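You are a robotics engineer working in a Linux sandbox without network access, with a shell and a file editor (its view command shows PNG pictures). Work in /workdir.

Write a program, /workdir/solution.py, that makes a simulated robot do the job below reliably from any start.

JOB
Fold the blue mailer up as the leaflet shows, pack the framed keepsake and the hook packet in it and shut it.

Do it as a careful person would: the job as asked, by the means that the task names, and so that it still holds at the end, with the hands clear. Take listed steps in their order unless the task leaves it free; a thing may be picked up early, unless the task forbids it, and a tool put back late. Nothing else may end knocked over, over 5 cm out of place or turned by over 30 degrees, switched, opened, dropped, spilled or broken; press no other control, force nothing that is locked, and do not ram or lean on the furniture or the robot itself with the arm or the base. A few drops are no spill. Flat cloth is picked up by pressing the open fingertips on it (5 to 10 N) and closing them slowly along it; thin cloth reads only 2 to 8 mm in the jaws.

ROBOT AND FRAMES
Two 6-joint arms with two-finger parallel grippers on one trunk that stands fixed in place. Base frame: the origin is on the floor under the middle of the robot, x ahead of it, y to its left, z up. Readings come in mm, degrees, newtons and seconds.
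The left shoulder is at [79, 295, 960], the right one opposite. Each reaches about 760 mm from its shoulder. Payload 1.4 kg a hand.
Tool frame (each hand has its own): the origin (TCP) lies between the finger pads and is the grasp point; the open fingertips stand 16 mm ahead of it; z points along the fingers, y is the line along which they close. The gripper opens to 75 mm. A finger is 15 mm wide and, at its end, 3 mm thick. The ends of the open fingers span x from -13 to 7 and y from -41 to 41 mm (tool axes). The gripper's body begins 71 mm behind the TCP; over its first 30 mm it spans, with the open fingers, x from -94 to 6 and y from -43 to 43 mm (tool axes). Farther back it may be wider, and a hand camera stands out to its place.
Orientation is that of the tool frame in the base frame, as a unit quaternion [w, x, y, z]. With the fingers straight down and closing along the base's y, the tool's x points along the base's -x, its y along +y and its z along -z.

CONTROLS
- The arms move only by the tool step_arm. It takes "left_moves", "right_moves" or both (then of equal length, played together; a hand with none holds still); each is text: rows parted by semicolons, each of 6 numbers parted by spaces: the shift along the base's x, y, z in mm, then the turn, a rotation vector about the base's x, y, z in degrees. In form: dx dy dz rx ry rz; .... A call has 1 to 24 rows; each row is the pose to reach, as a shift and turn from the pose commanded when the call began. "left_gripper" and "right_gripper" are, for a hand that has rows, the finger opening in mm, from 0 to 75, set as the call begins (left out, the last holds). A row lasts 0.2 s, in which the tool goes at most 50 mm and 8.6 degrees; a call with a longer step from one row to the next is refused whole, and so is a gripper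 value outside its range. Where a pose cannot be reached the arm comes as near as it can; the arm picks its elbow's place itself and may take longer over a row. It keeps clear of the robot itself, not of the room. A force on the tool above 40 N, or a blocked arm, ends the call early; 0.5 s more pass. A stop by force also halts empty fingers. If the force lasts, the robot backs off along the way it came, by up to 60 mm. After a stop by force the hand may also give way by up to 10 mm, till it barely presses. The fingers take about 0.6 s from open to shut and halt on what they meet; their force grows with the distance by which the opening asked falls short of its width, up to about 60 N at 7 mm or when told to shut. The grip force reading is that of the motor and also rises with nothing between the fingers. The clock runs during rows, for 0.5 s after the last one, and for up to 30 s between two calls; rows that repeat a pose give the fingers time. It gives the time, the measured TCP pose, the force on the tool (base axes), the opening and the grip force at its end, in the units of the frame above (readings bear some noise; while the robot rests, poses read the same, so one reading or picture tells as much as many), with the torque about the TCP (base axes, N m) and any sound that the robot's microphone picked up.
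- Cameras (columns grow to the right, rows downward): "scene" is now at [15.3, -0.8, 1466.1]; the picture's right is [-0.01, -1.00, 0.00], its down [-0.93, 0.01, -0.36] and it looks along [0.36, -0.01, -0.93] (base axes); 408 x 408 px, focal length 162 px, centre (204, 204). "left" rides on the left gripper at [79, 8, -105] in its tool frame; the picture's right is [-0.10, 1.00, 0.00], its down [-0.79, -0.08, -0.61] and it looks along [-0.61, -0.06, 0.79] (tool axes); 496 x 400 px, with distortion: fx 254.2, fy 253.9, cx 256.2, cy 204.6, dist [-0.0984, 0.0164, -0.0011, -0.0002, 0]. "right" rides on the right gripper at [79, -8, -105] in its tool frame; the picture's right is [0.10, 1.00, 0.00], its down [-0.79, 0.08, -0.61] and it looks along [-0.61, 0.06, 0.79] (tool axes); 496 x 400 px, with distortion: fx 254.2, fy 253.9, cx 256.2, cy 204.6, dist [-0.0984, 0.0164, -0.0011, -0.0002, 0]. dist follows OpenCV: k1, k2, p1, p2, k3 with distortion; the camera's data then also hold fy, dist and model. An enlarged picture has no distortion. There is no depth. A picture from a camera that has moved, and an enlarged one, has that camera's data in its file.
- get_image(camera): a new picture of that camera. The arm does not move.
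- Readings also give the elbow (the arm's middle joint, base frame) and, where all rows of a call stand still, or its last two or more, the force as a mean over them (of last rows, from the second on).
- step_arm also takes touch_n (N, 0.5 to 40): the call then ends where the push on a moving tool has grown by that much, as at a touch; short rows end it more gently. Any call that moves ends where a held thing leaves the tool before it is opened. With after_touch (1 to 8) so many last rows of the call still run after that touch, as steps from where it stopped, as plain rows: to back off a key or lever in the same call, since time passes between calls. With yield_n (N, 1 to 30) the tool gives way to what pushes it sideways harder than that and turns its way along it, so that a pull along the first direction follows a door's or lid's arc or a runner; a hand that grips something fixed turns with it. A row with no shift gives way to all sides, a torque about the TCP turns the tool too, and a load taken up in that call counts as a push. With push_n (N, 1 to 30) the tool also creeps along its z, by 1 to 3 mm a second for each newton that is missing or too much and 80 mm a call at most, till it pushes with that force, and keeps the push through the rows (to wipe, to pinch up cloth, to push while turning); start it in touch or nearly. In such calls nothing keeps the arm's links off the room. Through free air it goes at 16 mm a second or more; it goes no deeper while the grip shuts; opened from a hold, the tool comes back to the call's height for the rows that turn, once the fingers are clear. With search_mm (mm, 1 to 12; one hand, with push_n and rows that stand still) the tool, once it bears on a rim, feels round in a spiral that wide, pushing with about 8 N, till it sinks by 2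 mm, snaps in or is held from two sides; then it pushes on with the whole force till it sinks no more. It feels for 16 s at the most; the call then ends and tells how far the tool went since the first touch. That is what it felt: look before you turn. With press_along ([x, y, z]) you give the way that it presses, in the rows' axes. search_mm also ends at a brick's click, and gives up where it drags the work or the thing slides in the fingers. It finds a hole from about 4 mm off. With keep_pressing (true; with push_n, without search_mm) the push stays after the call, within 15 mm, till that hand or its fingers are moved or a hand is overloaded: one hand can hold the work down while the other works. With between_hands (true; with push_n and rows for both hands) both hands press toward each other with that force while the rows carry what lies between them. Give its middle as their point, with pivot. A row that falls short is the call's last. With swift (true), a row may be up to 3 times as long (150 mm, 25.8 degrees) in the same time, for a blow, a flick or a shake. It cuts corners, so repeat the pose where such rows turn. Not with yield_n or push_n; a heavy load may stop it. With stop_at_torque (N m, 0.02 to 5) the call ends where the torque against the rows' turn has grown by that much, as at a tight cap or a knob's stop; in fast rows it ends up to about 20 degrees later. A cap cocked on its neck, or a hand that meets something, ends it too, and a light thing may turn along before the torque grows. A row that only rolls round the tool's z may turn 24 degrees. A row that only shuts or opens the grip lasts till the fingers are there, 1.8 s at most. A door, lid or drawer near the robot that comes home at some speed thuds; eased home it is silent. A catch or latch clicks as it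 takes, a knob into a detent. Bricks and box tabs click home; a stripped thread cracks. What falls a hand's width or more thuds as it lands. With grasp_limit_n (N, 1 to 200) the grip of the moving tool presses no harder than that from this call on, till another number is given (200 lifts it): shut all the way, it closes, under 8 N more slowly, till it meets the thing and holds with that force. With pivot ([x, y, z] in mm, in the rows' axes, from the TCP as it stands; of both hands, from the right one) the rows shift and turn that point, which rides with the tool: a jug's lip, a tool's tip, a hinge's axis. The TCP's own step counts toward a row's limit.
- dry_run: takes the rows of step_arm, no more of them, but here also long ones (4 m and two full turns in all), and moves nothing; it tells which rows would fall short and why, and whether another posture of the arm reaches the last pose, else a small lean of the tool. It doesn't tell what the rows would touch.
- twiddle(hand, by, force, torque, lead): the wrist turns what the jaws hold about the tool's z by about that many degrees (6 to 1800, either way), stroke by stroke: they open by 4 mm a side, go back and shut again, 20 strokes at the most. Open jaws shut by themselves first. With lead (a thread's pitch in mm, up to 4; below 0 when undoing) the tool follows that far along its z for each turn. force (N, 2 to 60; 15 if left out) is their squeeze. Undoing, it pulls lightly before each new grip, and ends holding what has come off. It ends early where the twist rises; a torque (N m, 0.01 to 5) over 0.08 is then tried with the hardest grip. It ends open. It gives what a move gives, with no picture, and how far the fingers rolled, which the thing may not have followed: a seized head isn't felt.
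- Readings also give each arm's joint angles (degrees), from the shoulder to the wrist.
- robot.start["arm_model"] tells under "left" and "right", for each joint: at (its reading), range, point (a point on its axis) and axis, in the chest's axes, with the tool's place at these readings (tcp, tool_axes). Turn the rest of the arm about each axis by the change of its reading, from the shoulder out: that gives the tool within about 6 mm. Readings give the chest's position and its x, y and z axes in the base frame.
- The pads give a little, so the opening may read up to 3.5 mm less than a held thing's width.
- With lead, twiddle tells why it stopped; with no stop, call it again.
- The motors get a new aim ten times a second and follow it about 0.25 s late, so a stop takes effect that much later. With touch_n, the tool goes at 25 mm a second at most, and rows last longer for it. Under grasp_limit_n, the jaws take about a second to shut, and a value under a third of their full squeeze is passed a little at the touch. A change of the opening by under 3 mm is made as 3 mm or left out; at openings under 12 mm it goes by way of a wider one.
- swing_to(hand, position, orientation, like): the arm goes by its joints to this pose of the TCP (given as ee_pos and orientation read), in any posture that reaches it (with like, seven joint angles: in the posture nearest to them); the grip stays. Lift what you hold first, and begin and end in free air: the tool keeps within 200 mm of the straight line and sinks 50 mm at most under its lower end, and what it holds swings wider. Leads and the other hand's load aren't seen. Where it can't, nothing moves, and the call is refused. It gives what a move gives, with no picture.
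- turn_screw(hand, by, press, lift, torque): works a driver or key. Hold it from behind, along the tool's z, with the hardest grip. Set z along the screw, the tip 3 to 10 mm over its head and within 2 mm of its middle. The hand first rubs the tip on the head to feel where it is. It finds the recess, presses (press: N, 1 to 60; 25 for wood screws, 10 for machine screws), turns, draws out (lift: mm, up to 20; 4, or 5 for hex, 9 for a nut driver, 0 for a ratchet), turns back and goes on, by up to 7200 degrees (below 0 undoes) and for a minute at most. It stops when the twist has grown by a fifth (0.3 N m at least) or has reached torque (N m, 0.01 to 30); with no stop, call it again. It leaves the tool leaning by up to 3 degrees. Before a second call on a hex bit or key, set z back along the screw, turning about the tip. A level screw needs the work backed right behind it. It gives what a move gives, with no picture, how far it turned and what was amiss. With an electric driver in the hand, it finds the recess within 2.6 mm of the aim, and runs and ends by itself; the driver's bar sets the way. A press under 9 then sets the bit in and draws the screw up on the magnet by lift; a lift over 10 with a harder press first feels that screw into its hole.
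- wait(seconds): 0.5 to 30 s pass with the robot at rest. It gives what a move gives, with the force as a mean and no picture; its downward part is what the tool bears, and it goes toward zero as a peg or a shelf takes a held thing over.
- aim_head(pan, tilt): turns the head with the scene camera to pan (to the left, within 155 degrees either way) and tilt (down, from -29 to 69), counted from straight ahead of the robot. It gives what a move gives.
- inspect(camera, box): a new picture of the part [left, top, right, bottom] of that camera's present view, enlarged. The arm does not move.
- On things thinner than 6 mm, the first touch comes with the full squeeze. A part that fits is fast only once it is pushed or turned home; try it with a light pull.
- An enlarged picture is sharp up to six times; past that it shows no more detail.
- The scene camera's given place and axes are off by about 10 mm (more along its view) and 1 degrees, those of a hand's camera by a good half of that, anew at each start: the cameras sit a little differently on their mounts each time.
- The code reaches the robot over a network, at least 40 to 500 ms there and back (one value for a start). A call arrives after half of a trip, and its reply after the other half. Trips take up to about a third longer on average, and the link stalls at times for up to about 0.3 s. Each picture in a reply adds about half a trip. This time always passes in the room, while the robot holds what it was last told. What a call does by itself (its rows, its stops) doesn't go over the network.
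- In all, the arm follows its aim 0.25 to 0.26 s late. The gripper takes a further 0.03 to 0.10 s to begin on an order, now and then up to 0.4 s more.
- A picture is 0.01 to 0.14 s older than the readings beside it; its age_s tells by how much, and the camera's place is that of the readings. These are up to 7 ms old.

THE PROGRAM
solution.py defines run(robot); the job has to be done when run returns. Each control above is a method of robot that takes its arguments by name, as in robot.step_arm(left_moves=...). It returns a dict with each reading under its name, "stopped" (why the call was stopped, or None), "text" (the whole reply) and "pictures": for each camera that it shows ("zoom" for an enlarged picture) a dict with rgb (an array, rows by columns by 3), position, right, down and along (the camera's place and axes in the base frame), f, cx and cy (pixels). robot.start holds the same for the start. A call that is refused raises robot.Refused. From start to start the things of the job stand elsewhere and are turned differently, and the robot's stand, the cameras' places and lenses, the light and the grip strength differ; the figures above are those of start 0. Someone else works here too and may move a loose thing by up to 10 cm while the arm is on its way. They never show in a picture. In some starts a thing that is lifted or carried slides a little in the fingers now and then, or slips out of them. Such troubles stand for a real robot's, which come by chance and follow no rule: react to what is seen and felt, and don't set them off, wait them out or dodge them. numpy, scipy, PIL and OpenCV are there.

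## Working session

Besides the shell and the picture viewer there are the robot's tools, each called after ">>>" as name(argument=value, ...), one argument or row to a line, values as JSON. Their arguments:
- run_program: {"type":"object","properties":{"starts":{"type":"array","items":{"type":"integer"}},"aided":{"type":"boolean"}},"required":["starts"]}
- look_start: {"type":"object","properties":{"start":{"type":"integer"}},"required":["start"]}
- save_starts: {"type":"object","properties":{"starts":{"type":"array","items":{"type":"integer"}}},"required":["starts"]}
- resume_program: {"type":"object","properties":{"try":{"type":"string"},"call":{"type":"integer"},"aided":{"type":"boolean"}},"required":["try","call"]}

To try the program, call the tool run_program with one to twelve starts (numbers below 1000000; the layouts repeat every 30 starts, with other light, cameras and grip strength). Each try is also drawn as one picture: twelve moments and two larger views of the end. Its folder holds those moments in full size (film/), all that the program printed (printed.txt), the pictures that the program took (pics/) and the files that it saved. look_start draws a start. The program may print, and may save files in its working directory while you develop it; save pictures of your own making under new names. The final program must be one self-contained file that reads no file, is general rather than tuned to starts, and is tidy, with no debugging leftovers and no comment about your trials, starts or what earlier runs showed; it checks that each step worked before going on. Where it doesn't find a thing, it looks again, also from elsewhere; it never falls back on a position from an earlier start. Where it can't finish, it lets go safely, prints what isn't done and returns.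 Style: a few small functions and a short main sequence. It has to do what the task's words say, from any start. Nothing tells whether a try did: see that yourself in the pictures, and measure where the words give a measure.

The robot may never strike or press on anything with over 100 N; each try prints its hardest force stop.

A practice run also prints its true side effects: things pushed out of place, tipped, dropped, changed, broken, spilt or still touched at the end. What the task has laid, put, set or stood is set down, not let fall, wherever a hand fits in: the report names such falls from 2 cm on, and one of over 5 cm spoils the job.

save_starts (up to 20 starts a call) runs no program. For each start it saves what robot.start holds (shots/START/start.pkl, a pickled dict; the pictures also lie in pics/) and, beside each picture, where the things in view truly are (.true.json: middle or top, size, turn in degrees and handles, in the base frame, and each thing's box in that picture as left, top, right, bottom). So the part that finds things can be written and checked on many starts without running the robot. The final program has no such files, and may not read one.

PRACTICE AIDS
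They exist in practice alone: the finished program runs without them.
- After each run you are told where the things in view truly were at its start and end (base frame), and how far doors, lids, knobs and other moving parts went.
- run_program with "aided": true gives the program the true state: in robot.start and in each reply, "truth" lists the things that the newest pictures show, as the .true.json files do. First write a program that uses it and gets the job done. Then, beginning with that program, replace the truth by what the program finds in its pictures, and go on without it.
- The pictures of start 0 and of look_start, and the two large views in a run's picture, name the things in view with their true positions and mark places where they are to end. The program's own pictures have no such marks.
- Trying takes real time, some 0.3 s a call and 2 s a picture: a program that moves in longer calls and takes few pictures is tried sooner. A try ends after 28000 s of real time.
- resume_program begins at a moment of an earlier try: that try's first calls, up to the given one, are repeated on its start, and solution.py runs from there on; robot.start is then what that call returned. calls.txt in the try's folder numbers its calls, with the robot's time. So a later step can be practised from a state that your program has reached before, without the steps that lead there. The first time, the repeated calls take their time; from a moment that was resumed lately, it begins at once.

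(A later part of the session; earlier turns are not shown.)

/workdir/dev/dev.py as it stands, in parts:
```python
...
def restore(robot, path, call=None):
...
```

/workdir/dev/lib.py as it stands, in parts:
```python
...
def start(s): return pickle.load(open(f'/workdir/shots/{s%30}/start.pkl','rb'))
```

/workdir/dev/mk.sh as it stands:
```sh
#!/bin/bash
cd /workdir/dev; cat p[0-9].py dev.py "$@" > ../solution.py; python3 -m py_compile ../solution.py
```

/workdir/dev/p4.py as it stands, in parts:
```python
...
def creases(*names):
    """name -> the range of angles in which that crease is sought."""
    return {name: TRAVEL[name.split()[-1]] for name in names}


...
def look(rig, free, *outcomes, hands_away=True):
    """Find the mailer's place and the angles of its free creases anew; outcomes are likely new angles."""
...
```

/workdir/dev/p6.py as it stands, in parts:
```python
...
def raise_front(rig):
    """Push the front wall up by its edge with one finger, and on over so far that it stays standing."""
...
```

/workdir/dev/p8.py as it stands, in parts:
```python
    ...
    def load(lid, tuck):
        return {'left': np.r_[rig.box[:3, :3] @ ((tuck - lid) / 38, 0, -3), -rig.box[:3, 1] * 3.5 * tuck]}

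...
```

>>> resume_program(
  try="063_start240",
  call=158,
  aided=true,
)

```text
start 240: the program ran to its end; ended at 269 s after 0 calls; force stops 0; side effects: none; picture: runs/064_start240/film.png
truly, at the start (base frame, mm): blue mailer middle [340.0, 251.0, 741.0], turned -85.0 degrees; framed keepsake middle [439.0, -239.0, 754.0], turned 145.0 degrees; blue mailer inside top [344.0, 252.0, 743.0], turned -85.0 degrees; hook packet middle [505.0, -158.0, 754.0], turned 136.0 degrees; blue mailer right outer wall middle [351.0, 118.0, 741.0], turned to 0.0 degrees (shut 90.0, open 0.0); blue mailer right wall top middle [354.0, 84.0, 741.0], turned to 0.0 degrees (shut 90.0, open 0.0); blue mailer front wall middle [249.0, 244.0, 741.0], turned to 0.0 degrees (shut 90.0, open 0.0); blue mailer right front ear middle [260.0, 117.0, 741.0], turned to -0.0 degrees (shut 90.0, open 0.0); blue mailer back wall middle [432.0, 259.0, 741.0], turned to -0.0 degrees (shut 90.0, open 0.0); blue mailer right back ear middle [441.0, 131.0, 741.0], turned to 0.0 degrees (shut 90.0, open 0.0); blue mailer right inner wall middle [356.0, 51.0, 741.0], turned to 0.0 degrees (shut 90.0, open 0.0); blue mailer right lid wing middle [532.0, 152.0, 741.0], turned to 0.0 degrees (shut 90.0, open 0.0); blue mailer lid middle [522.0, 266.0, 741.0], turned to -0.0 degrees (shut 90.0, open 0.0); blue mailer left outer wall middle [329.0, 385.0, 741.0], turned to 0.0 degrees (shut 90.0, open 0.0); blue mailer left front ear middle [240.0, 371.0, 741.0], turned to -0.0 degrees (shut 90.0, open 0.0); blue mailer left back ear middle [420.0, 385.0, 741.0], turned to 0.0 degrees (shut 90.0, open 0.0)
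truly, at the end (base frame, mm): blue mailer middle [380.0, 167.0, 742.0], turned -89.0 degrees; framed keepsake middle [439.0, -239.0, 754.0], turned 145.0 degrees; blue mailer inside top [384.0, 167.0, 743.0], turned -89.0 degrees; hook packet middle [505.0, -158.0, 754.0], turned 136.0 degrees; blue mailer left inner wall middle [377.0, 368.0, 742.0], turned to 0.0 degrees (shut 90.0, open 0.0); blue mailer left wall top middle [377.0, 335.0, 742.0], turned to 0.2 degrees (shut 90.0, open 0.0); blue mailer left front ear middle [289.0, 293.0, 752.0], turned to 0.0 degrees (shut 90.0, open 0.0); blue mailer left outer wall middle [378.0, 301.0, 742.0], turned to 0.0 degrees (shut 90.0, open 0.0); blue mailer left back ear middle [469.0, 295.0, 742.0], turned to 0.1 degrees (shut 90.0, open 0.0); blue mailer front wall middle [290.0, 166.0, 753.0], turned to 22.1 degrees (shut 90.0, open 0.0); goods board middle [467.0, -204.0, 743.0], turned 141.0 degrees; blue mailer left lid wing middle [562.0, 284.0, 742.0], turned to 0.0 degrees (shut 90.0, open 0.0); blue mailer back wall middle [472.0, 168.0, 742.0], turned to -0.0 degrees (shut 90.0, open 0.0)
truly, parts that move: blue mailer right outer wall turns from 90 (shut) to 0 (open) degrees: 0 at the start, 0 to 0.1 on the way, 0.1 at the end; blue mailer right wall top turns from 90 (shut) to 0 (open) degrees: 0 at the start, 0 to 0.1 on the way, 0.1 at the end; blue mailer front wall turns from 90 (shut) to 0 (open) degrees: 0 at the start, 0 to 46.3 on the way, 22.1 at the end; blue mailer right front ear turns from 90 (shut) to 0 (open) degrees: -0 at the start, -0 to -0 on the way, 0 at the end; blue mailer back wall turns from 90 (shut) to 0 (open) degrees: -0 at the start, -0 to -0 on the way, -0 at the end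; blue mailer right back ear turns from 90 (shut) to 0 (open) degrees: 0 at the start, 0 to 0 on the way, 0 at the end; blue mailer right inner wall turns from 90 (shut) to 0 (open) degrees: 0 at the start, 0 to 0 on the way, -0 at the end; blue mailer right lid wing turns from 90 (shut) to 0 (open) degrees: 0 at the start, 0 to 0 on the way, 0 at the end
```

>>> resume_program(
  try="063_start263",
  call=94,
  aided=true,
)

```text
start 263: the program ran to its end; ended at 175 s after 0 calls; force stops 0; side effects: none; picture: runs/065_start263/film.png
truly, at the start (base frame, mm): blue mailer middle [456.0, 99.0, 741.0], turned -90.0 degrees; framed keepsake middle [574.0, -291.0, 754.0], turned -35.0 degrees; blue mailer inside top [460.0, 99.0, 743.0], turned -90.0 degrees; hook packet middle [509.0, -373.0, 754.0], turned -44.0 degrees; blue mailer left inner wall middle [455.0, 300.0, 741.0], turned to 0.0 degrees (shut 90.0, open 0.0); blue mailer left front ear middle [365.0, 226.0, 741.0], turned to 0.0 degrees (shut 90.0, open 0.0); blue mailer left wall top middle [455.0, 267.0, 741.0], turned to 0.0 degrees (shut 90.0, open 0.0); blue mailer left outer wall middle [455.0, 233.0, 741.0], turned to 0.0 degrees (shut 90.0, open 0.0); blue mailer left back ear middle [546.0, 227.0, 741.0], turned to 0.0 degrees (shut 90.0, open 0.0); blue mailer front wall middle [365.0, 98.0, 741.0], turned to 0.0 degrees (shut 90.0, open 0.0); goods board middle [546.0, -326.0, 743.0], turned -39.0 degrees
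truly, at the end (base frame, mm): blue mailer middle [434.0, 90.0, 742.0], turned -89.0 degrees; framed keepsake middle [574.0, -291.0, 754.0], turned -35.0 degrees; blue mailer inside top [438.0, 90.0, 743.0], turned -89.0 degrees; hook packet middle [509.0, -373.0, 754.0], turned -44.0 degrees; blue mailer left inner wall middle [430.0, 291.0, 742.0], turned to -0.0 degrees (shut 90.0, open 0.0); blue mailer left front ear middle [343.0, 216.0, 752.0], turned to 0.0 degrees (shut 90.0, open 0.0); blue mailer left wall top middle [430.0, 258.0, 742.0], turned to 0.1 degrees (shut 90.0, open 0.0); blue mailer left outer wall middle [431.0, 224.0, 742.0], turned to 0.0 degrees (shut 90.0, open 0.0); goods board middle [546.0, -326.0, 743.0], turned -39.0 degrees; blue mailer left back ear middle [522.0, 219.0, 742.0], turned to 0.0 degrees (shut 90.0, open 0.0); blue mailer front wall middle [344.0, 88.0, 753.0], turned to 21.9 degrees (shut 90.0, open 0.0)
truly, parts that move: blue mailer left inner wall turns from 90 (shut) to 0 (open) degrees: 0 at the start, 0 to 0 on the way, -0 at the end; blue mailer left front ear turns from 90 (shut) to 0 (open) degrees: 0 at the start, 0 to 0 on the way, 0 at the end; blue mailer left wall top turns from 90 (shut) to 0 (open) degrees: 0 at the start, 0 to 0.1 on the way, 0.1 at the end; blue mailer left outer wall turns from 90 (shut) to 0 (open) degrees: 0 at the start, 0 to 0 on the way, 0 at the end; blue mailer left back ear turns from 90 (shut) to 0 (open) degrees: 0 at the start, 0 to 0 on the way, 0 at the end; blue mailer front wall turns from 90 (shut) to 0 (open) degrees: 0 at the start, 0 to 45.9 on the way, 21.9 at the end; blue mailer back wall turns from 90 (shut) to 0 (open) degrees: -0 at the start, -0 to -0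 on the way, -0 at the end; blue mailer left lid wing turns from 90 (shut) to 0 (open) degrees: 0 at the start, 0 to 0 on the way, 0 at the end
```

>>> resume_program(
  try="062_start217",
  call=113,
  aided=true,
)

```text
start 217: the program ran to its end; ended at 215 s after 0 calls; force stops 0; side effects: none; picture: runs/066_start217/film.png
truly, at the start (base frame, mm): blue mailer middle [384.0, 87.0, 741.0], turned -97.0 degrees; framed keepsake middle [438.0, -250.0, 754.0], turned 37.0 degrees; blue mailer inside top [388.0, 87.0, 743.0], turned -97.0 degrees; hook packet middle [495.0, -339.0, 754.0], turned 28.0 degrees; blue mailer front wall middle [293.0, 98.0, 741.0], turned to 0.0 degrees (shut 90.0, open 0.0); blue mailer right front ear middle [278.0, -28.0, 741.0], turned to -0.0 degrees (shut 90.0, open 0.0); blue mailer left front ear middle [309.0, 225.0, 741.0], turned to -0.0 degrees (shut 90.0, open 0.0); blue mailer right outer wall middle [367.0, -46.0, 741.0], turned to 0.0 degrees (shut 90.0, open 0.0); blue mailer back wall middle [475.0, 76.0, 741.0], turned to -0.0 degrees (shut 90.0, open 0.0); blue mailer left outer wall middle [400.0, 220.0, 741.0], turned to 0.0 degrees (shut 90.0, open 0.0); blue mailer right wall top middle [363.0, -79.0, 741.0], turned to 0.0 degrees (shut 90.0, open 0.0); blue mailer left wall top middle [404.0, 254.0, 741.0], turned to 0.0 degrees (shut 90.0, open 0.0); blue mailer right back ear middle [458.0, -50.0, 741.0], turned to 0.0 degrees (shut 90.0, open 0.0); blue mailer right inner wall middle [359.0, -112.0, 741.0], turned to 0.0 degrees (shut 90.0, open 0.0); blue mailer left back ear middle [489.0, 203.0, 741.0], turned to 0.0 degrees (shut 90.0, open 0.0); blue mailer left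 inner wall middle [408.0, 287.0, 741.0], turned to 0.0 degrees (shut 90.0, open 0.0)
truly, at the end (base frame, mm): blue mailer middle [382.0, 92.0, 742.0], turned -94.0 degrees; framed keepsake middle [438.0, -250.0, 754.0], turned 37.0 degrees; blue mailer inside top [386.0, 92.0, 743.0], turned -94.0 degrees; hook packet middle [495.0, -339.0, 754.0], turned 28.0 degrees; blue mailer left inner wall middle [395.0, 293.0, 742.0], turned to -0.0 degrees (shut 90.0, open 0.0); blue mailer left wall top middle [393.0, 259.0, 742.0], turned to 0.1 degrees (shut 90.0, open 0.0); blue mailer left front ear middle [302.0, 225.0, 752.0], turned to 0.0 degrees (shut 90.0, open 0.0); goods board middle [463.0, -288.0, 743.0], turned 33.0 degrees; blue mailer left outer wall middle [391.0, 226.0, 741.0], turned to -0.0 degrees (shut 90.0, open 0.0); blue mailer left back ear middle [481.0, 213.0, 742.0], turned to 0.0 degrees (shut 90.0, open 0.0); blue mailer front wall middle [292.0, 98.0, 753.0], turned to 21.3 degrees (shut 90.0, open 0.0)
truly, parts that move: blue mailer front wall turns from 90 (shut) to 0 (open) degrees: 0 at the start, 0 to 48.9 on the way, 21.3 at the end; blue mailer right front ear turns from 90 (shut) to 0 (open) degrees: -0 at the start, -0 to -0 on the way, 0 at the end; blue mailer left front ear turns from 90 (shut) to 0 (open) degrees: -0 at the start, -0 to -0 on the way, 0 at the end; blue mailer right outer wall turns from 90 (shut) to 0 (open) degrees: 0 at the start, 0 to 0 on the way, -0 at the end; blue mailer back wall turns from 90 (shut) to 0 (open) degrees: -0 at the start, -0 to -0 on the way, -0 at the end; blue mailer left outer wall turns from 90 (shut) to 0 (open) degrees: 0 at the start, 0 to 0.1 on the way, -0 at the end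; blue mailer right wall top turns from 90 (shut) to 0 (open) degrees: 0 at the start, 0 to 0.1 on the way, 0.1 at the end; blue mailer left wall top turns from 90 (shut) to 0 (open) degrees: 0 at the start, 0 to 0.1 on the way, 0.1 at the end
```

```bash
cd /workdir/dev && tail -3 ../runs/064_start240/out.txt; cat > e70.py <<'EOF'
def main(robot):
    def off(r, c):
        l = pickle.load(open('/workdir/runs/' + r + '/log.pkl', 'rb'))[c - 1][3]
        mine = {t['name']: t['centre'] for t in robot.start['truth']}; its = {t['name']: t['centre'] for t in l['truth']}
        return np.abs(np.subtract(mine['blue mailer'], its['blue mailer'])).sum()
    run_, call = min((('063_start240', 158), ('063_start263', 94), ('062_start217', 113)), key=lambda rc: off(*rc))
    rig = restore(robot, run_, call)
    raise_front(rig); look(rig, creases('front'), {'front': 84})
EOF
./mk.sh e70.py
```

```text
           ~~~~~~~~~~~~~~~~~~~~~~~~~~~~~~~~~~~~~~~~~~~~~~~~~~~~~~~~~~~~~~~~~~~~^^^^^
KeyError: 't'
real 0 s
```

>>> resume_program(
  try="063_start240",
  call=158,
  aided=true,
)

```text
start 240: the program ran to its end; ended at 269 s after 0 calls; force stops 0; side effects: none; picture: runs/067_start240/film.png
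truly, at the start (base frame, mm): blue mailer middle [340.0, 251.0, 741.0], turned -85.0 degrees; framed keepsake middle [439.0, -239.0, 754.0], turned 145.0 degrees; blue mailer inside top [344.0, 252.0, 743.0], turned -85.0 degrees; hook packet middle [505.0, -158.0, 754.0], turned 136.0 degrees; blue mailer right outer wall middle [351.0, 118.0, 741.0], turned to 0.0 degrees (shut 90.0, open 0.0); blue mailer right wall top middle [354.0, 84.0, 741.0], turned to 0.0 degrees (shut 90.0, open 0.0); blue mailer front wall middle [249.0, 244.0, 741.0], turned to 0.0 degrees (shut 90.0, open 0.0); blue mailer right front ear middle [260.0, 117.0, 741.0], turned to -0.0 degrees (shut 90.0, open 0.0); blue mailer back wall middle [432.0, 259.0, 741.0], turned to -0.0 degrees (shut 90.0, open 0.0); blue mailer right back ear middle [441.0, 131.0, 741.0], turned to 0.0 degrees (shut 90.0, open 0.0); blue mailer right inner wall middle [356.0, 51.0, 741.0], turned to 0.0 degrees (shut 90.0, open 0.0); blue mailer right lid wing middle [532.0, 152.0, 741.0], turned to 0.0 degrees (shut 90.0, open 0.0); blue mailer lid middle [522.0, 266.0, 741.0], turned to -0.0 degrees (shut 90.0, open 0.0); blue mailer left outer wall middle [329.0, 385.0, 741.0], turned to 0.0 degrees (shut 90.0, open 0.0); blue mailer left front ear middle [240.0, 371.0, 741.0], turned to -0.0 degrees (shut 90.0, open 0.0); blue mailer left back ear middle [420.0, 385.0, 741.0], turned to 0.0 degrees (shut 90.0, open 0.0)
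truly, at the end (base frame, mm): blue mailer middle [380.0, 167.0, 742.0], turned -89.0 degrees; framed keepsake middle [439.0, -239.0, 754.0], turned 145.0 degrees; blue mailer inside top [384.0, 167.0, 743.0], turned -89.0 degrees; hook packet middle [505.0, -158.0, 754.0], turned 136.0 degrees; blue mailer left inner wall middle [377.0, 368.0, 742.0], turned to 0.0 degrees (shut 90.0, open 0.0); blue mailer left wall top middle [377.0, 335.0, 742.0], turned to 0.2 degrees (shut 90.0, open 0.0); blue mailer left front ear middle [289.0, 293.0, 752.0], turned to 0.0 degrees (shut 90.0, open 0.0); blue mailer left outer wall middle [378.0, 301.0, 742.0], turned to 0.0 degrees (shut 90.0, open 0.0); blue mailer left back ear middle [469.0, 295.0, 742.0], turned to 0.1 degrees (shut 90.0, open 0.0); blue mailer front wall middle [290.0, 166.0, 753.0], turned to 22.1 degrees (shut 90.0, open 0.0); goods board middle [467.0, -204.0, 743.0], turned 141.0 degrees; blue mailer left lid wing middle [562.0, 284.0, 742.0], turned to 0.0 degrees (shut 90.0, open 0.0); blue mailer back wall middle [472.0, 168.0, 742.0], turned to -0.0 degrees (shut 90.0, open 0.0)
truly, parts that move: blue mailer right outer wall turns from 90 (shut) to 0 (open) degrees: 0 at the start, 0 to 0 on the way, 0 at the end; blue mailer right wall top turns from 90 (shut) to 0 (open) degrees: 0 at the start, 0 to 0 on the way, 0 at the end; blue mailer front wall turns from 90 (shut) to 0 (open) degrees: 0 at the start, 0 to 22.1 on the way, 22.1 at the end; blue mailer right front ear turns from 90 (shut) to 0 (open) degrees: -0 at the start, -0 to -0 on the way, -0 at the end; blue mailer back wall turns from 90 (shut) to 0 (open) degrees: -0 at the start, -0 to -0 on the way, -0 at the end; blue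 mailer right back ear turns from 90 (shut) to 0 (open) degrees: 0 at the start, 0 to 0 on the way, 0 at the end; blue mailer right inner wall turns from 90 (shut) to 0 (open) degrees: 0 at the start, 0 to 0 on the way, 0 at the end; blue mailer right lid wing turns from 90 (shut) to 0 (open) degrees: 0 at the start, 0 to 0 on the way, 0 at the end
```

```bash
cd /workdir/dev && tail -4 ../runs/067_start240/out.txt; cat > e70.py <<'EOF'
def main(robot):
    def off(r, c):
        l = [x[3] for x in pickle.load(open('/workdir/runs/' + r + '/log.pkl', 'rb'))[:c] if 't' in x[3]][-1]
        return abs(l['t'] - now)
    robot.start = {**robot.wait(seconds=0.5)}; now = robot.start['t']
    run_, call = min((('063_start240', 158), ('063_start263', 94), ('062_start217', 113)), key=lambda rc: off(*rc))
    rig = restore(robot, run_, call)
    raise_front(rig); look(rig, creases('front'), {'front': 84})
EOF
./mk.sh e70.py
```

```text
    mine = {t['name']: t['centre'] for t in robot.start['truth']}; its = {t['name']: t['centre'] for t in l['truth']}
                       ~^^^^^^^^^^
KeyError: 'centre'
real 0 s
```

>>> resume_program(
  try="063_start240",
  call=158,
  aided=true,
)

```text
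start 240: the program ran to its end; ended at 286 s after 7 calls; force stops 0; side effects: none; picture: runs/068_start240/film.png
truly, at the start (base frame, mm): blue mailer middle [340.0, 251.0, 741.0], turned -85.0 degrees; framed keepsake middle [439.0, -239.0, 754.0], turned 145.0 degrees; blue mailer inside top [344.0, 252.0, 743.0], turned -85.0 degrees; hook packet middle [505.0, -158.0, 754.0], turned 136.0 degrees; blue mailer right outer wall middle [351.0, 118.0, 741.0], turned to 0.0 degrees (shut 90.0, open 0.0); blue mailer right wall top middle [354.0, 84.0, 741.0], turned to 0.0 degrees (shut 90.0, open 0.0); blue mailer front wall middle [249.0, 244.0, 741.0], turned to 0.0 degrees (shut 90.0, open 0.0); blue mailer right front ear middle [260.0, 117.0, 741.0], turned to -0.0 degrees (shut 90.0, open 0.0); blue mailer back wall middle [432.0, 259.0, 741.0], turned to -0.0 degrees (shut 90.0, open 0.0); blue mailer right back ear middle [441.0, 131.0, 741.0], turned to 0.0 degrees (shut 90.0, open 0.0); blue mailer right inner wall middle [356.0, 51.0, 741.0], turned to 0.0 degrees (shut 90.0, open 0.0); blue mailer right lid wing middle [532.0, 152.0, 741.0], turned to 0.0 degrees (shut 90.0, open 0.0); blue mailer lid middle [522.0, 266.0, 741.0], turned to -0.0 degrees (shut 90.0, open 0.0); blue mailer left outer wall middle [329.0, 385.0, 741.0], turned to 0.0 degrees (shut 90.0, open 0.0); blue mailer left front ear middle [240.0, 371.0, 741.0], turned to -0.0 degrees (shut 90.0, open 0.0); blue mailer left back ear middle [420.0, 385.0, 741.0], turned to 0.0 degrees (shut 90.0, open 0.0)
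truly, at the end (base frame, mm): blue mailer middle [380.0, 167.0, 742.0], turned -89.0 degrees; blue mailer inside top [384.0, 167.0, 743.0], turned -89.0 degrees; blue mailer front wall middle [290.0, 166.0, 753.0], turned to 22.1 degrees (shut 90.0, open 0.0); blue mailer left front ear middle [289.0, 293.0, 752.0], turned to 0.0 degrees (shut 90.0, open 0.0); blue mailer right outer wall middle [381.0, 33.0, 742.0], turned to 0.1 degrees (shut 90.0, open 0.0); blue mailer right back ear middle [472.0, 41.0, 742.0], turned to 0.0 degrees (shut 90.0, open 0.0); blue mailer back wall middle [472.0, 168.0, 742.0], turned to -0.0 degrees (shut 90.0, open 0.0); blue mailer right wall top middle [382.0, -1.0, 742.0], turned to 0.1 degrees (shut 90.0, open 0.0); blue mailer left outer wall middle [378.0, 301.0, 742.0], turned to 0.0 degrees (shut 90.0, open 0.0); blue mailer right front ear middle [293.0, 38.0, 752.0], turned to 0.0 degrees (shut 90.0, open 0.0); blue mailer right inner wall middle [382.0, -34.0, 742.0], turned to -0.0 degrees (shut 90.0, open 0.0); blue mailer left wall top middle [377.0, 335.0, 742.0], turned to 0.2 degrees (shut 90.0, open 0.0); blue mailer right lid wing middle [565.0, 55.0, 742.0], turned to 0.0 degrees (shut 90.0, open 0.0); blue mailer lid middle [562.0, 169.0, 742.0], turned to 0.0 degrees (shut 90.0, open 0.0); blue mailer left inner wall middle [377.0, 368.0, 742.0], turned to 0.0 degrees (shut 90.0, open 0.0); blue mailer left back ear middle [469.0, 295.0, 742.0], turned to 0.1 degrees (shut 90.0, open 0.0)
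truly, parts that move: blue mailer right outer wall turns from 90 (shut) to 0 (open) degrees: 0 at the start, 0 to 0.1 on the way, 0.1 at the end; blue mailer right wall top turns from 90 (shut) to 0 (open) degrees: 0 at the start, 0 to 0.1 on the way, 0.1 at the end; blue mailer front wall turns from 90 (shut) to 0 (open) degrees: 0 at the start, 0 to 22.1 on the way, 22.1 at the end; blue mailer right front ear turns from 90 (shut) to 0 (open) degrees: -0 at the start, -0 to -0 on the way, 0 at the end; blue mailer back wall turns from 90 (shut) to 0 (open) degrees: -0 at the start, -0 to -0 on the way, -0 at the end; blue mailer right back ear turns from 90 (shut) to 0 (open) degrees: 0 at the start, 0 to 0 on the way, 0 at the end; blue mailer right inner wall turns from 90 (shut) to 0 (open) degrees: 0 at the start, 0 to 0 on the way, -0 at the end; blue mailer right lid wing turns from 90 (shut) to 0 (open) degrees: 0 at the start, 0 to 0 on the way, 0 at the end
```

```bash
cd /workdir/dev && tail -12 ../runs/068_start240/out.txt | cut -c1-220; cat ../runs/068_start240/calls.txt | tail -8 | cut -c1-200
```

```text
    raise_front(rig); look(rig, creases('front'), {'front': 84})
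    ~~~~~~~~~~~^^^^^
  File "solution.py", line 1009, in raise_front
    hold_down(rig, 'right', (30, -62), hand(35, 0, 20), 25, 30)
    ~~~~~~~~~^^^^^^^^^^^^^^^^^^^^^^^^^^^^^^^^^^^^^^^^^^^^^^^^^^
  File "solution.py", line 893, in hold_down
    confirm(rig)
    ~~~~~~~^^^^^
  File "solution.py", line 795, in confirm
    raise Mishap('the mailer is no longer where it was')
<run_path>.Mishap: the mailer is no longer where it was
real 12 s
158 269.4 s inspect
159 270.5 s wait
160 272.4 s step_arm
161 276.6 s step_arm
162 281.2 s step_arm
163 284.9 s step_arm
164 285.9 s wait
165 286.0 s inspect
```

```bash
cd /workdir/dev && head -3 ../runs/068_start240/out.txt | cut -c1-200; sed -i "s/    raise_front(rig); look/    look(rig, creases('front'), {'front': 25}); raise_front(rig); look/" e70.py && ./mk.sh e70.py
```

```text
#164 confirm bad 0.024 moved [8.2 0.2 1.1] err [9.2 0.2 1.1]
Traceback (most recent call last):
  File "solution.py", line 1715, in run
```

>>> resume_program(
  try="063_start240",
  call=158,
  aided=true,
)

```text
start 240: the program ran to its end; ended at 338 s after 30 calls; force stops 0; side effects: none; picture: runs/069_start240/film.png
truly, at the start (base frame, mm): blue mailer middle [340.0, 251.0, 741.0], turned -85.0 degrees; framed keepsake middle [439.0, -239.0, 754.0], turned 145.0 degrees; blue mailer inside top [344.0, 252.0, 743.0], turned -85.0 degrees; hook packet middle [505.0, -158.0, 754.0], turned 136.0 degrees; blue mailer right outer wall middle [351.0, 118.0, 741.0], turned to 0.0 degrees (shut 90.0, open 0.0); blue mailer right wall top middle [354.0, 84.0, 741.0], turned to 0.0 degrees (shut 90.0, open 0.0); blue mailer front wall middle [249.0, 244.0, 741.0], turned to 0.0 degrees (shut 90.0, open 0.0); blue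 mailer right front ear middle [260.0, 117.0, 741.0], turned to -0.0 degrees (shut 90.0, open 0.0); blue mailer back wall middle [432.0, 259.0, 741.0], turned to -0.0 degrees (shut 90.0, open 0.0); blue mailer right back ear middle [441.0, 131.0, 741.0], turned to 0.0 degrees (shut 90.0, open 0.0); blue mailer right inner wall middle [356.0, 51.0, 741.0], turned to 0.0 degrees (shut 90.0, open 0.0); blue mailer right lid wing middle [532.0, 152.0, 741.0], turned to 0.0 degrees (shut 90.0, open 0.0); blue mailer lid middle [522.0, 266.0, 741.0], turned to -0.0 degrees (shut 90.0, open 0.0); blue mailer left outer wall middle [329.0, 385.0, 741.0], turned to 0.0 degrees (shut 90.0, open 0.0); blue mailer left front ear middle [240.0, 371.0, 741.0], turned to -0.0 degrees (shut 90.0, open 0.0); blue mailer left back ear middle [420.0, 385.0, 741.0], turned to 0.0 degrees (shut 90.0, open 0.0)
truly, at the end (base frame, mm): blue mailer middle [379.0, 166.0, 742.0], turned -90.0 degrees; framed keepsake middle [439.0, -239.0, 754.0], turned 145.0 degrees; blue mailer inside top [383.0, 166.0, 743.0], turned -90.0 degrees; hook packet middle [505.0, -158.0, 754.0], turned 136.0 degrees; blue mailer left inner wall middle [378.0, 367.0, 742.0], turned to 0.0 degrees (shut 90.0, open 0.0); blue mailer left front ear middle [309.0, 292.0, 770.0], turned to -12.5 degrees (shut 90.0, open 0.0); blue mailer left wall top middle [378.0, 334.0, 742.0], turned to 0.2 degrees (shut 90.0, open 0.0); blue mailer left outer wall middle [378.0, 300.0, 741.0], turned to -0.0 degrees (shut 90.0, open 0.0); blue mailer left back ear middle [469.0, 294.0, 742.0], turned to 0.1 degrees (shut 90.0, open 0.0); blue mailer front wall middle [316.0, 166.0, 772.0], turned to 87.0 degrees (shut 90.0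, open 0.0); goods board middle [467.0, -204.0, 743.0], turned 141.0 degrees; blue mailer left lid wing middle [562.0, 281.0, 742.0], turned to 0.0 degrees (shut 90.0, open 0.0); blue mailer back wall middle [471.0, 166.0, 741.0], turned to 0.0 degrees (shut 90.0, open 0.0)
truly, parts that move: blue mailer right outer wall turns from 90 (shut) to 0 (open) degrees: 0 at the start, 0 to 0.1 on the way, 0 at the end; blue mailer right wall top turns from 90 (shut) to 0 (open) degrees: 0 at the start, 0 to 0.1 on the way, 0.1 at the end; blue mailer front wall turns from 90 (shut) to 0 (open) degrees: 0 at the start, 0 to 146.9 on the way, 87 at the end; blue mailer right front ear turns from 90 (shut) to 0 (open) degrees: -0 at the start, -27.9 to -0 on the way, -12.5 at the end; blue mailer back wall turns from 90 (shut) to 0 (open) degrees: -0 at the start, -0 to -0 on the way, 0 at the end; blue mailer right back ear turns from 90 (shut) to 0 (open) degrees: 0 at the start, 0 to 0 on the way, 0 at the end; blue mailer right inner wall turns from 90 (shut) to 0 (open) degrees: 0 at the start, 0 to 0 on the way, -0 at the end; blue mailer right lid wing turns from 90 (shut) to 0 (open) degrees: 0 at the start, 0 to 0 on the way, 0 at the end
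```

```bash
cd /workdir/dev && cat ../runs/069_start240/out.txt | cut -c1-200 | tail -12
```

```text
#160 look bad 0.000 at [383 155  -1] moved [-0.8 -0.2  0.1] err [ 0.2 -0.2  0.1] | F=21(-1)
#180 held | F=147 lfe=-28 rfe=-28 | l [ 2.2 41.1 31.4] e[6.2 0.6 2.9] F[-7 -1 12] o40 p[ 4  0 -9] | r [ 21.9 -67.   -9.7] e[-12.7  -8.2 -14.6] F[-1 -3 28] o30 p[  0   0 -25]
#187 look bad 0.004 at [383 155  -2] moved [-0.5 -0.5 -0.6] err [0.8 0.4 0.6] | F=87(+0) lfe=0(+12) rfe=0(+12?)
real 77 s
```

```bash
cd /workdir/dev && mkdir -p bak/v6 && cp p[0-9].py bak/v6/ && cat p2.py p3.py
```

```text
# ---------------------------------------------------------------- the mailer

CARD = 2.8


def mirrored(half):
    """Close an outline given for the left half of the blank."""
    return half + [(u, -v) for u, v in reversed(half)]


def blank_panels():
    """name -> (parent panel, point on the crease, crease axis, outline in the flat blank)."""
    notch = [(-121.5 + 10.5 * cosd(a), 10.5 * sind(a)) for a in (15, 45, 90)]
    corner = [(276.5 + 20 * sind(a), 67 + 20 * cosd(a)) for a in (0, 30, 60, 90)]
    panels = {'floor': (None, (0, 0), (0, 0), mirrored([(-61.5, 103.2), (61.5, 103.2)])),
              'front': ('floor', (-61.5, 0), (0, 1), mirrored(notch + [(-121.5, 100), (-61.5, 100)])),
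              'back': ('floor', (61.5, 0), (0, -1), mirrored([(61.5, 100), (122.5, 100)])),
              'lid': ('back', (122.5, 0), (0, -1), mirrored([(122.5, 92), (242.5, 92)])),
              'tuck': ('lid', (242.5, 0), (0, -1), mirrored([(242.5, 87)] + corner))}
    ear = [(64, 100), (64, 152), (68.5, 157), (103.5, 157), (118, 131), (119.5, 100)]
    wing = [(124.5, 92), (126, 101), (134, 114), (147, 126), (175, 143.5), (217, 143.5), (235.5, 92)]
    paired = {'front ear': ('front', 100, [(-u, v) for u, v in ear]),
              'back ear': ('back', 100, ear),
              'outer': ('floor', 103.2, [(-62, 103.2), (-62, 164.3), (62, 164.3), (62, 103.2)]),
              'rim': ('outer', 164.3, [(-58, 164.3), (-58, 171), (58, 171), (58, 164.3)]),
              'inner': ('rim', 171, [(-58, 171), (-55, 229.8), (55, 229.8), (58, 171)]),
              'wing': ('lid', 92, wing)}
    for side, s in SIDES.items():
        for name, (parent, at, outline) in paired.items():
            parent = f'{side} {parent}' if parent in paired else parent
            panels[f'{side} {name}'] = (parent, (0, s * at), (s, 0), [(u, s * v) for u, v in outline])
    return panels


PANELS = blank_panels()
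SLOTS = [[(t * u, s * v) for u, v in ((19, 94.5), (45, 94.5), (45, 99), (19, 99))] for s in (1, -1) for t in (1, -1)]


def panel_frames(box, angles):
    """name -> transform from flat-blank coordinates (z = 0 in the middle of the card) to the base frame."""
    frames = {}
    for name, (parent, at, axis, _) in PANELS.items():
        if parent is None:
            frames[name] = box @ pose(p=(0, 0, CARD / 2))
        else:
            frames[name] = frames[parent] @ about(np.array([*at, 0.0]), (*axis, 0), angles.get(name, 0))
    return frames


def mailer_corners(box, angles):
    return np.vstack([apply(frame, [(u, v, 0) for u, v in PANELS[name][3]]) for name, frame in panel_frames(box, angles).items()])


def blank_mask(per_mm, reach=340, yaw=0):
    """The flat blank drawn from above, rows along x and columns along y, the floor panel in the middle."""
    mask = np.zeros((int(2 * reach * per_mm),) * 2, np.uint8)
    for outline, value in [(panel[3], 1) for panel in PANELS.values()] + [(slot, 0) for slot in SLOTS]:
        points = (np.array(outline) @ rot(z=yaw)[:2, :2].T + reach) * per_mm
        cv2.fillPoly(mask, [np.round(points[:, ::-1] * 16).astype(np.int32)], value, shift=4)
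    return mask


def outline_field():
    """A function that gives the signed distance of points from the flat blank's outline."""
    mask = blank_mask(4)
    field = ((ndimage.distance_transform_edt(1 - mask) - ndimage.distance_transform_edt(mask)) / 4 + 0.12).astype(np.float32)
    return lambda p: ndimage.map_coordinates(field, (p[:, :2].T + 340) * 4, order=1, mode='nearest', output=float)


# ---------------------------------------------------------------- cameras

class View:
    """A picture with its lens and the camera's pose."""

    def __init__(self, picture):
        self.rgb = picture['rgb']
        self.K = np.array([[picture['f'], 0, picture['cx']], [0, picture.get('fy', picture['f']), picture['cy']], [0, 0, 1]])
        self.dist = np.array(picture.get('dist', np.zeros(5)), float)
        self.pose = pose(square(np.array([picture['right'], picture['down'], picture['along']]).T), picture['position'])

    def project(self, points, camera=None):
        """Pixel coordinates, with whole numbers at the middle of pixels."""
        p = apply(inv(self.pose if camera is None else camera), points)
        xy = p[..., :2] / np.maximum(p[..., 2:], 5)
        r2 = np.minimum((xy ** 2).sum(-1, keepdims=True), 3)
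        xy = xy * (1 + self.dist[0] * r2 + self.dist[1] * r2 ** 2)
        return xy * self.K.diagonal()[:2] + self.K[:2, 2] - 0.5

    def rays(self, pixels):
        """Directions in the camera's own axes, of length one along its view."""
        xy = cv2.undistortPointsIter(np.reshape(np.add(pixels, 0.5), (-1, 1, 2)), self.K, self.dist * [1, 1, 0, 0, 0],
                                     None, None, (3, 30, 1e-9))
        return np.c_[xy.reshape(-1, 2), np.ones(len(xy))]

    def from_above(self, image, corner, size, per_mm, z):
        """An image made from this view, laid onto a level plane, rows along x and columns along y."""
        x, y = np.meshgrid(*(corner[i] + np.arange(int(size[i] * per_mm)) / per_mm for i in (0, 1)), indexing='ij')
        pixels = self.project(np.dstack([x, y, np.full_like(x, z)])).astype(np.float32)
        return cv2.remap(image, pixels, None, cv2.INTER_LINEAR)


def on_plane(camera, rays, z):
    """Where rays meet the level plane at z, and how far that is along the view."""
    directions = rays @ camera[:3, :3].T
    depth = (z - camera[2, 3]) / np.minimum(directions[:, 2], -0.05)
    return camera[:3, 3] + depth[:, None] * directions, depth


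def head_view(rig, points=None, margin=0):
    """A picture of the scene camera: all of it, or enlarged round some points."""
    if points is None:
        rig.whole = view = View(rig.call('get_image', camera='scene')['pictures']['scene'])
        return view
    pixels = rig.whole.project(np.reshape(points, (-1, 3)), rig.whole.pose @ rig.head_fix)
    half = np.clip(np.ptp(pixels, axis=0).max() / 2 + margin / 5, 34, 200)
    x, y = np.clip((pixels.min(0) + pixels.max(0)) / 2, half, len(rig.whole.rgb) - half)
    box = [int(round(c)) for c in (x - half, y - half, x + half, y + half)]
    view = View(rig.call('inspect', camera='scene', box=box)['pictures']['zoom'])
    view.pose = view.pose @ rig.head_fix
    return view


def hand_view(rig, side):
    """A picture of a hand's camera, posed by the calibrated arm."""
    arm = rig.arms[side]
    view = View(rig.call('get_image', camera=side)['pictures'][side])
    view.q, view.seat = arm.q, inv(read_pose(rig.reading, side)) @ view.pose
    view.pose = arm.true() @ view.seat @ arm.mount
    return view


def blue_mask(rgb):
    smooth = cv2.GaussianBlur(rgb.astype(np.float32), (0, 0), 0.7)
    red, blue = smooth[..., 0], smooth[..., 2]
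    return ((blue - red) / (blue + red + 10) > 0.22).astype(np.uint8)


def blank_edge(view):
    """Rays to the border of the largest blue patch, where it meets something lighter."""
    smooth = cv2.GaussianBlur(view.rgb.astype(np.float32), (0, 0), 0.7)
    count, labels, sizes, _ = cv2.connectedComponentsWithStats(blue_mask(view.rgb))
    if count < 2:
        return np.zeros((0, 3))
    patch = (labels == 1 + np.argmax(sizes[1:, 4])).astype(np.uint8)
    points = np.vstack([c[:, 0] for c in cv2.findContours(patch, cv2.RETR_LIST, cv2.CHAIN_APPROX_NONE)[0]])[::3]
    soft = cv2.GaussianBlur(patch.astype(np.float32), (0, 0), 2)
    normals = -np.dstack([cv2.Sobel(soft, -1, 1, 0), cv2.Sobel(soft, -1, 0, 1)])[points[:, 1], points[:, 0]]
    strength = np.linalg.norm(normals, axis=1)
    keep = (strength > 0.9) & (points > 6).all(1) & (points < np.array(patch.shape[::-1]) - 7).all(1)
    if not keep.any():
        return np.zeros((0, 3))
    points, normals = points[keep], normals[keep] / strength[keep, None]
    steps = np.arange(-5, 6.01, 0.25)
    across = cv2.remap(smooth, (points[:, None] + steps[:, None] * normals[:, None]).astype(np.float32), None, cv2.INTER_LINEAR)
    blueness = across[..., 2] - across[..., 0]
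    first = np.argmax(blueness < 0.5 * blueness[:, :4].mean(1, keepdims=True), axis=1)
    keep = (first > 4) & (across[:, -1, 0] > 1.8 * across[:, 0, 0])
    if not keep.any():
        return np.zeros((0, 3))
    return view.rays((points + (steps[first] - 0.125)[:, None] * normals)[keep])


def find_blank(rig):
    """Rough pose of the flat blank from the whole scene picture, or None."""
    corner, per_mm, view = np.array([-200, -800]), 0.2, head_view(rig)
    blue = blue_mask(view.from_above(view.rgb, corner, (1400, 1700), per_mm, TABLE)).astype(np.float32)
    best = (0.7, None)
    for yaw in range(-180, 180, 3):
        mask = blank_mask(per_mm, yaw=yaw)
        ring = cv2.dilate(mask, np.ones((7, 7), np.uint8)) - mask
        _, score, _, (column, row) = cv2.minMaxLoc(cv2.matchTemplate(blue, mask - ring.astype(np.float32), cv2.TM_CCORR))
        if score / mask.sum() > best[0]:
            best = (score / mask.sum(), (*(corner + 340 + np.array([row, column]) / per_mm), yaw))
    return best[1]


def finger_points(views):
    """Rays to the two open fingertips, which stay dark in all of a hand's pictures, with their places on the tool."""
    light = np.max([view.rgb.max(2) for view in views], axis=0).astype(np.float32)
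    found = []
    for point in ((6.9, -38.6, 16), (6.9, 38.6, 16)):
        x, y = np.round(views[0].project(point, views[0].seat)).astype(int) - 35
        window = cv2.resize(light[y:y + 70, x:x + 70], None, fx=4, fy=4, interpolation=cv2.INTER_CUBIC)
        level = (np.percentile(window, 3) + np.percentile(window[:40], 30)) / 2
        _, labels, sizes, _ = cv2.connectedComponentsWithStats((window < level).astype(np.uint8))
        finger = 1 + np.argmax(sizes[1:, 4])
        top = sizes[finger, 1]
        if 2 < top < 250:
            column = np.nonzero(labels[top + 8] == finger)[0].mean() + 0.5
            found.append((views[0].rays([x + column / 4 - 0.5, y + top / 4 - 0.5])[0], np.array(point)))
    return found


# ---------------------------------------------------------------- calibration

def park(rig, *sides):
    """Swing arms out of the scene camera's way."""
    rig.swing(**{side: np.array([-40.0, 10, 105, 60, 90, -20]) for side in sides or SIDES})


def viewing_joints(arm, box, count=9):
    """Postures that show the blank to the hand's camera from well-spread directions, in a short order."""
    found = []
    for q in np.random.default_rng(0).uniform([-10, 5, 30, -40, 50, -70], [65, 75, 135, 70, 130, 100], (5000, 6)):
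        T = arm.true(q)
        camera, along = apply(inv(box) @ T, (79, 0, -105)), (inv(box) @ T)[:3, :3] @ (-0.61, 0, 0.79)
        if (820 < T[2, 3] < 910 and T[2, 2] < -0.5 and along[2] < -0.45 and 150 < camera[2] < 290
                and SIDES[arm.side] * T[1, 3] > -180 and T[0, 3] < 640):
            spot = camera - along * camera[2] / along[2]
            found.append((max(abs(spot[0] - 60) / 150, abs(spot[1]) / 170, 1), q))
    limit = sorted(aside for aside, _ in found)[4 * count]
    found = np.array([q for aside, q in found if aside <= limit])
    chosen = [found[0]]
    while len(chosen) < count:
        chosen.append(found[np.argmax(np.min([np.linalg.norm((found - q) * [2, 2, 1, 1, 1.5, 0.7], axis=1) for q in chosen], 0))])
    order = [arm.q]
    while chosen:
        order.append(chosen.pop(int(np.argmin([np.abs(q - order[-1]).max() for q in chosen]))))
    return order[1:]


def fit_calibration(rig, place, hand_views, scene_view):
    """Fit joint offsets, camera mounts and the blank's pose to the blank's outline.  Returns the share that fits."""
    distance = outline_field()
    edges = {view: blank_edge(view) for view in [scene_view] + sum(hand_views.values(), [])}
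    bent = {view: view.q + rig.arms[side].sag(view.q) for side, views in hand_views.items() for view in views}
    fingers = {side: finger_points(views) for side, views in hand_views.items()}
    arm_spread = [1.0, 2, 2, 2.5, 2.5, 2.5] + [6, 6, 9, 0.6, 0.6, 0.6] + [1.5, 1.5, 0.7, 0.4, 0.4]
    spread = np.array([30, 30, 3] + [10, 10, 20, 1, 1, 1] + arm_spread * 2)

    def unpack(x):
        for arm, part in zip(rig.arms.values(), x[9:].reshape(2, -1)):
            arm.offset, arm.mount = part[:6], nudge(part[6:12])
            arm.stand = pose(p=part[12:15]) @ about(arm.points[0], (*part[15:], 0), 1)
        rig.box, rig.head_fix = flat_pose(*(place + x[:3])), nudge(x[3:9])

    def misfit(view, camera):
        points, depth = on_plane(inv(rig.box) @ camera, edges[view], CARD)
        return distance(points) / depth * view.K[0, 0]

    def residuals(x):
        unpack(x)
        parts = [misfit(scene_view, scene_view.pose @ rig.head_fix)]
        for side, views in hand_views.items():
            arm = rig.arms[side]
            parts += [misfit(v, arm.stand @ arm.chain(bent[v] + arm.offset)[0] @ v.seat @ arm.mount) for v in views]
            for ray, point in fingers[side]:
                seen = apply(inv(views[0].seat @ arm.mount), point)
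                parts.append(np.tile(254 * (seen / seen[2] - ray)[:2], 25))
        return np.concatenate(parts + [np.tile(x / spread, 9)])

    x = np.zeros(len(spread))
    for scale in (20, 6, 2, 1):
        fit = least_squares(residuals, x, loss='cauchy', f_scale=scale, x_scale=spread, max_nfev=12)
        x = fit.x
    unpack(x)
    return np.mean(np.abs(fit.fun) < 2)


def calibrate(rig):
    """Find the blank and, with it as the pattern, learn where the hands and cameras truly are."""
    park(rig)
    rig.move(grip={'left': 75, 'right': 75}, grasp_limit_n=200)
    for pan, tilt in ((5, 62), (5, 62), (25, 55), (-20, 55), (5, 62)):
        rig.call('aim_head', pan=pan, tilt=tilt)
        rig.head_fix = np.eye(4)
        place = find_blank(rig)
        if place is None:
            continue
        box, views = flat_pose(*place), {}
        for side, arm in rig.arms.items():
            views[side] = []
            for q in viewing_joints(arm, box):
                rig.swing(**{side: q})
                rig.call('wait', seconds=0.5)
                views[side].append(hand_view(rig, side))
            park(rig, side)
        scene, again = head_view(rig, mailer_corners(box, {}), 50), find_blank(rig)
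        unmoved = again is not None and np.abs(np.subtract(again, place)).max() < 8
        if unmoved and fit_calibration(rig, np.array(place), views, scene) > 0.6:
            return
    raise GiveUp('finding the flat mailer')
```

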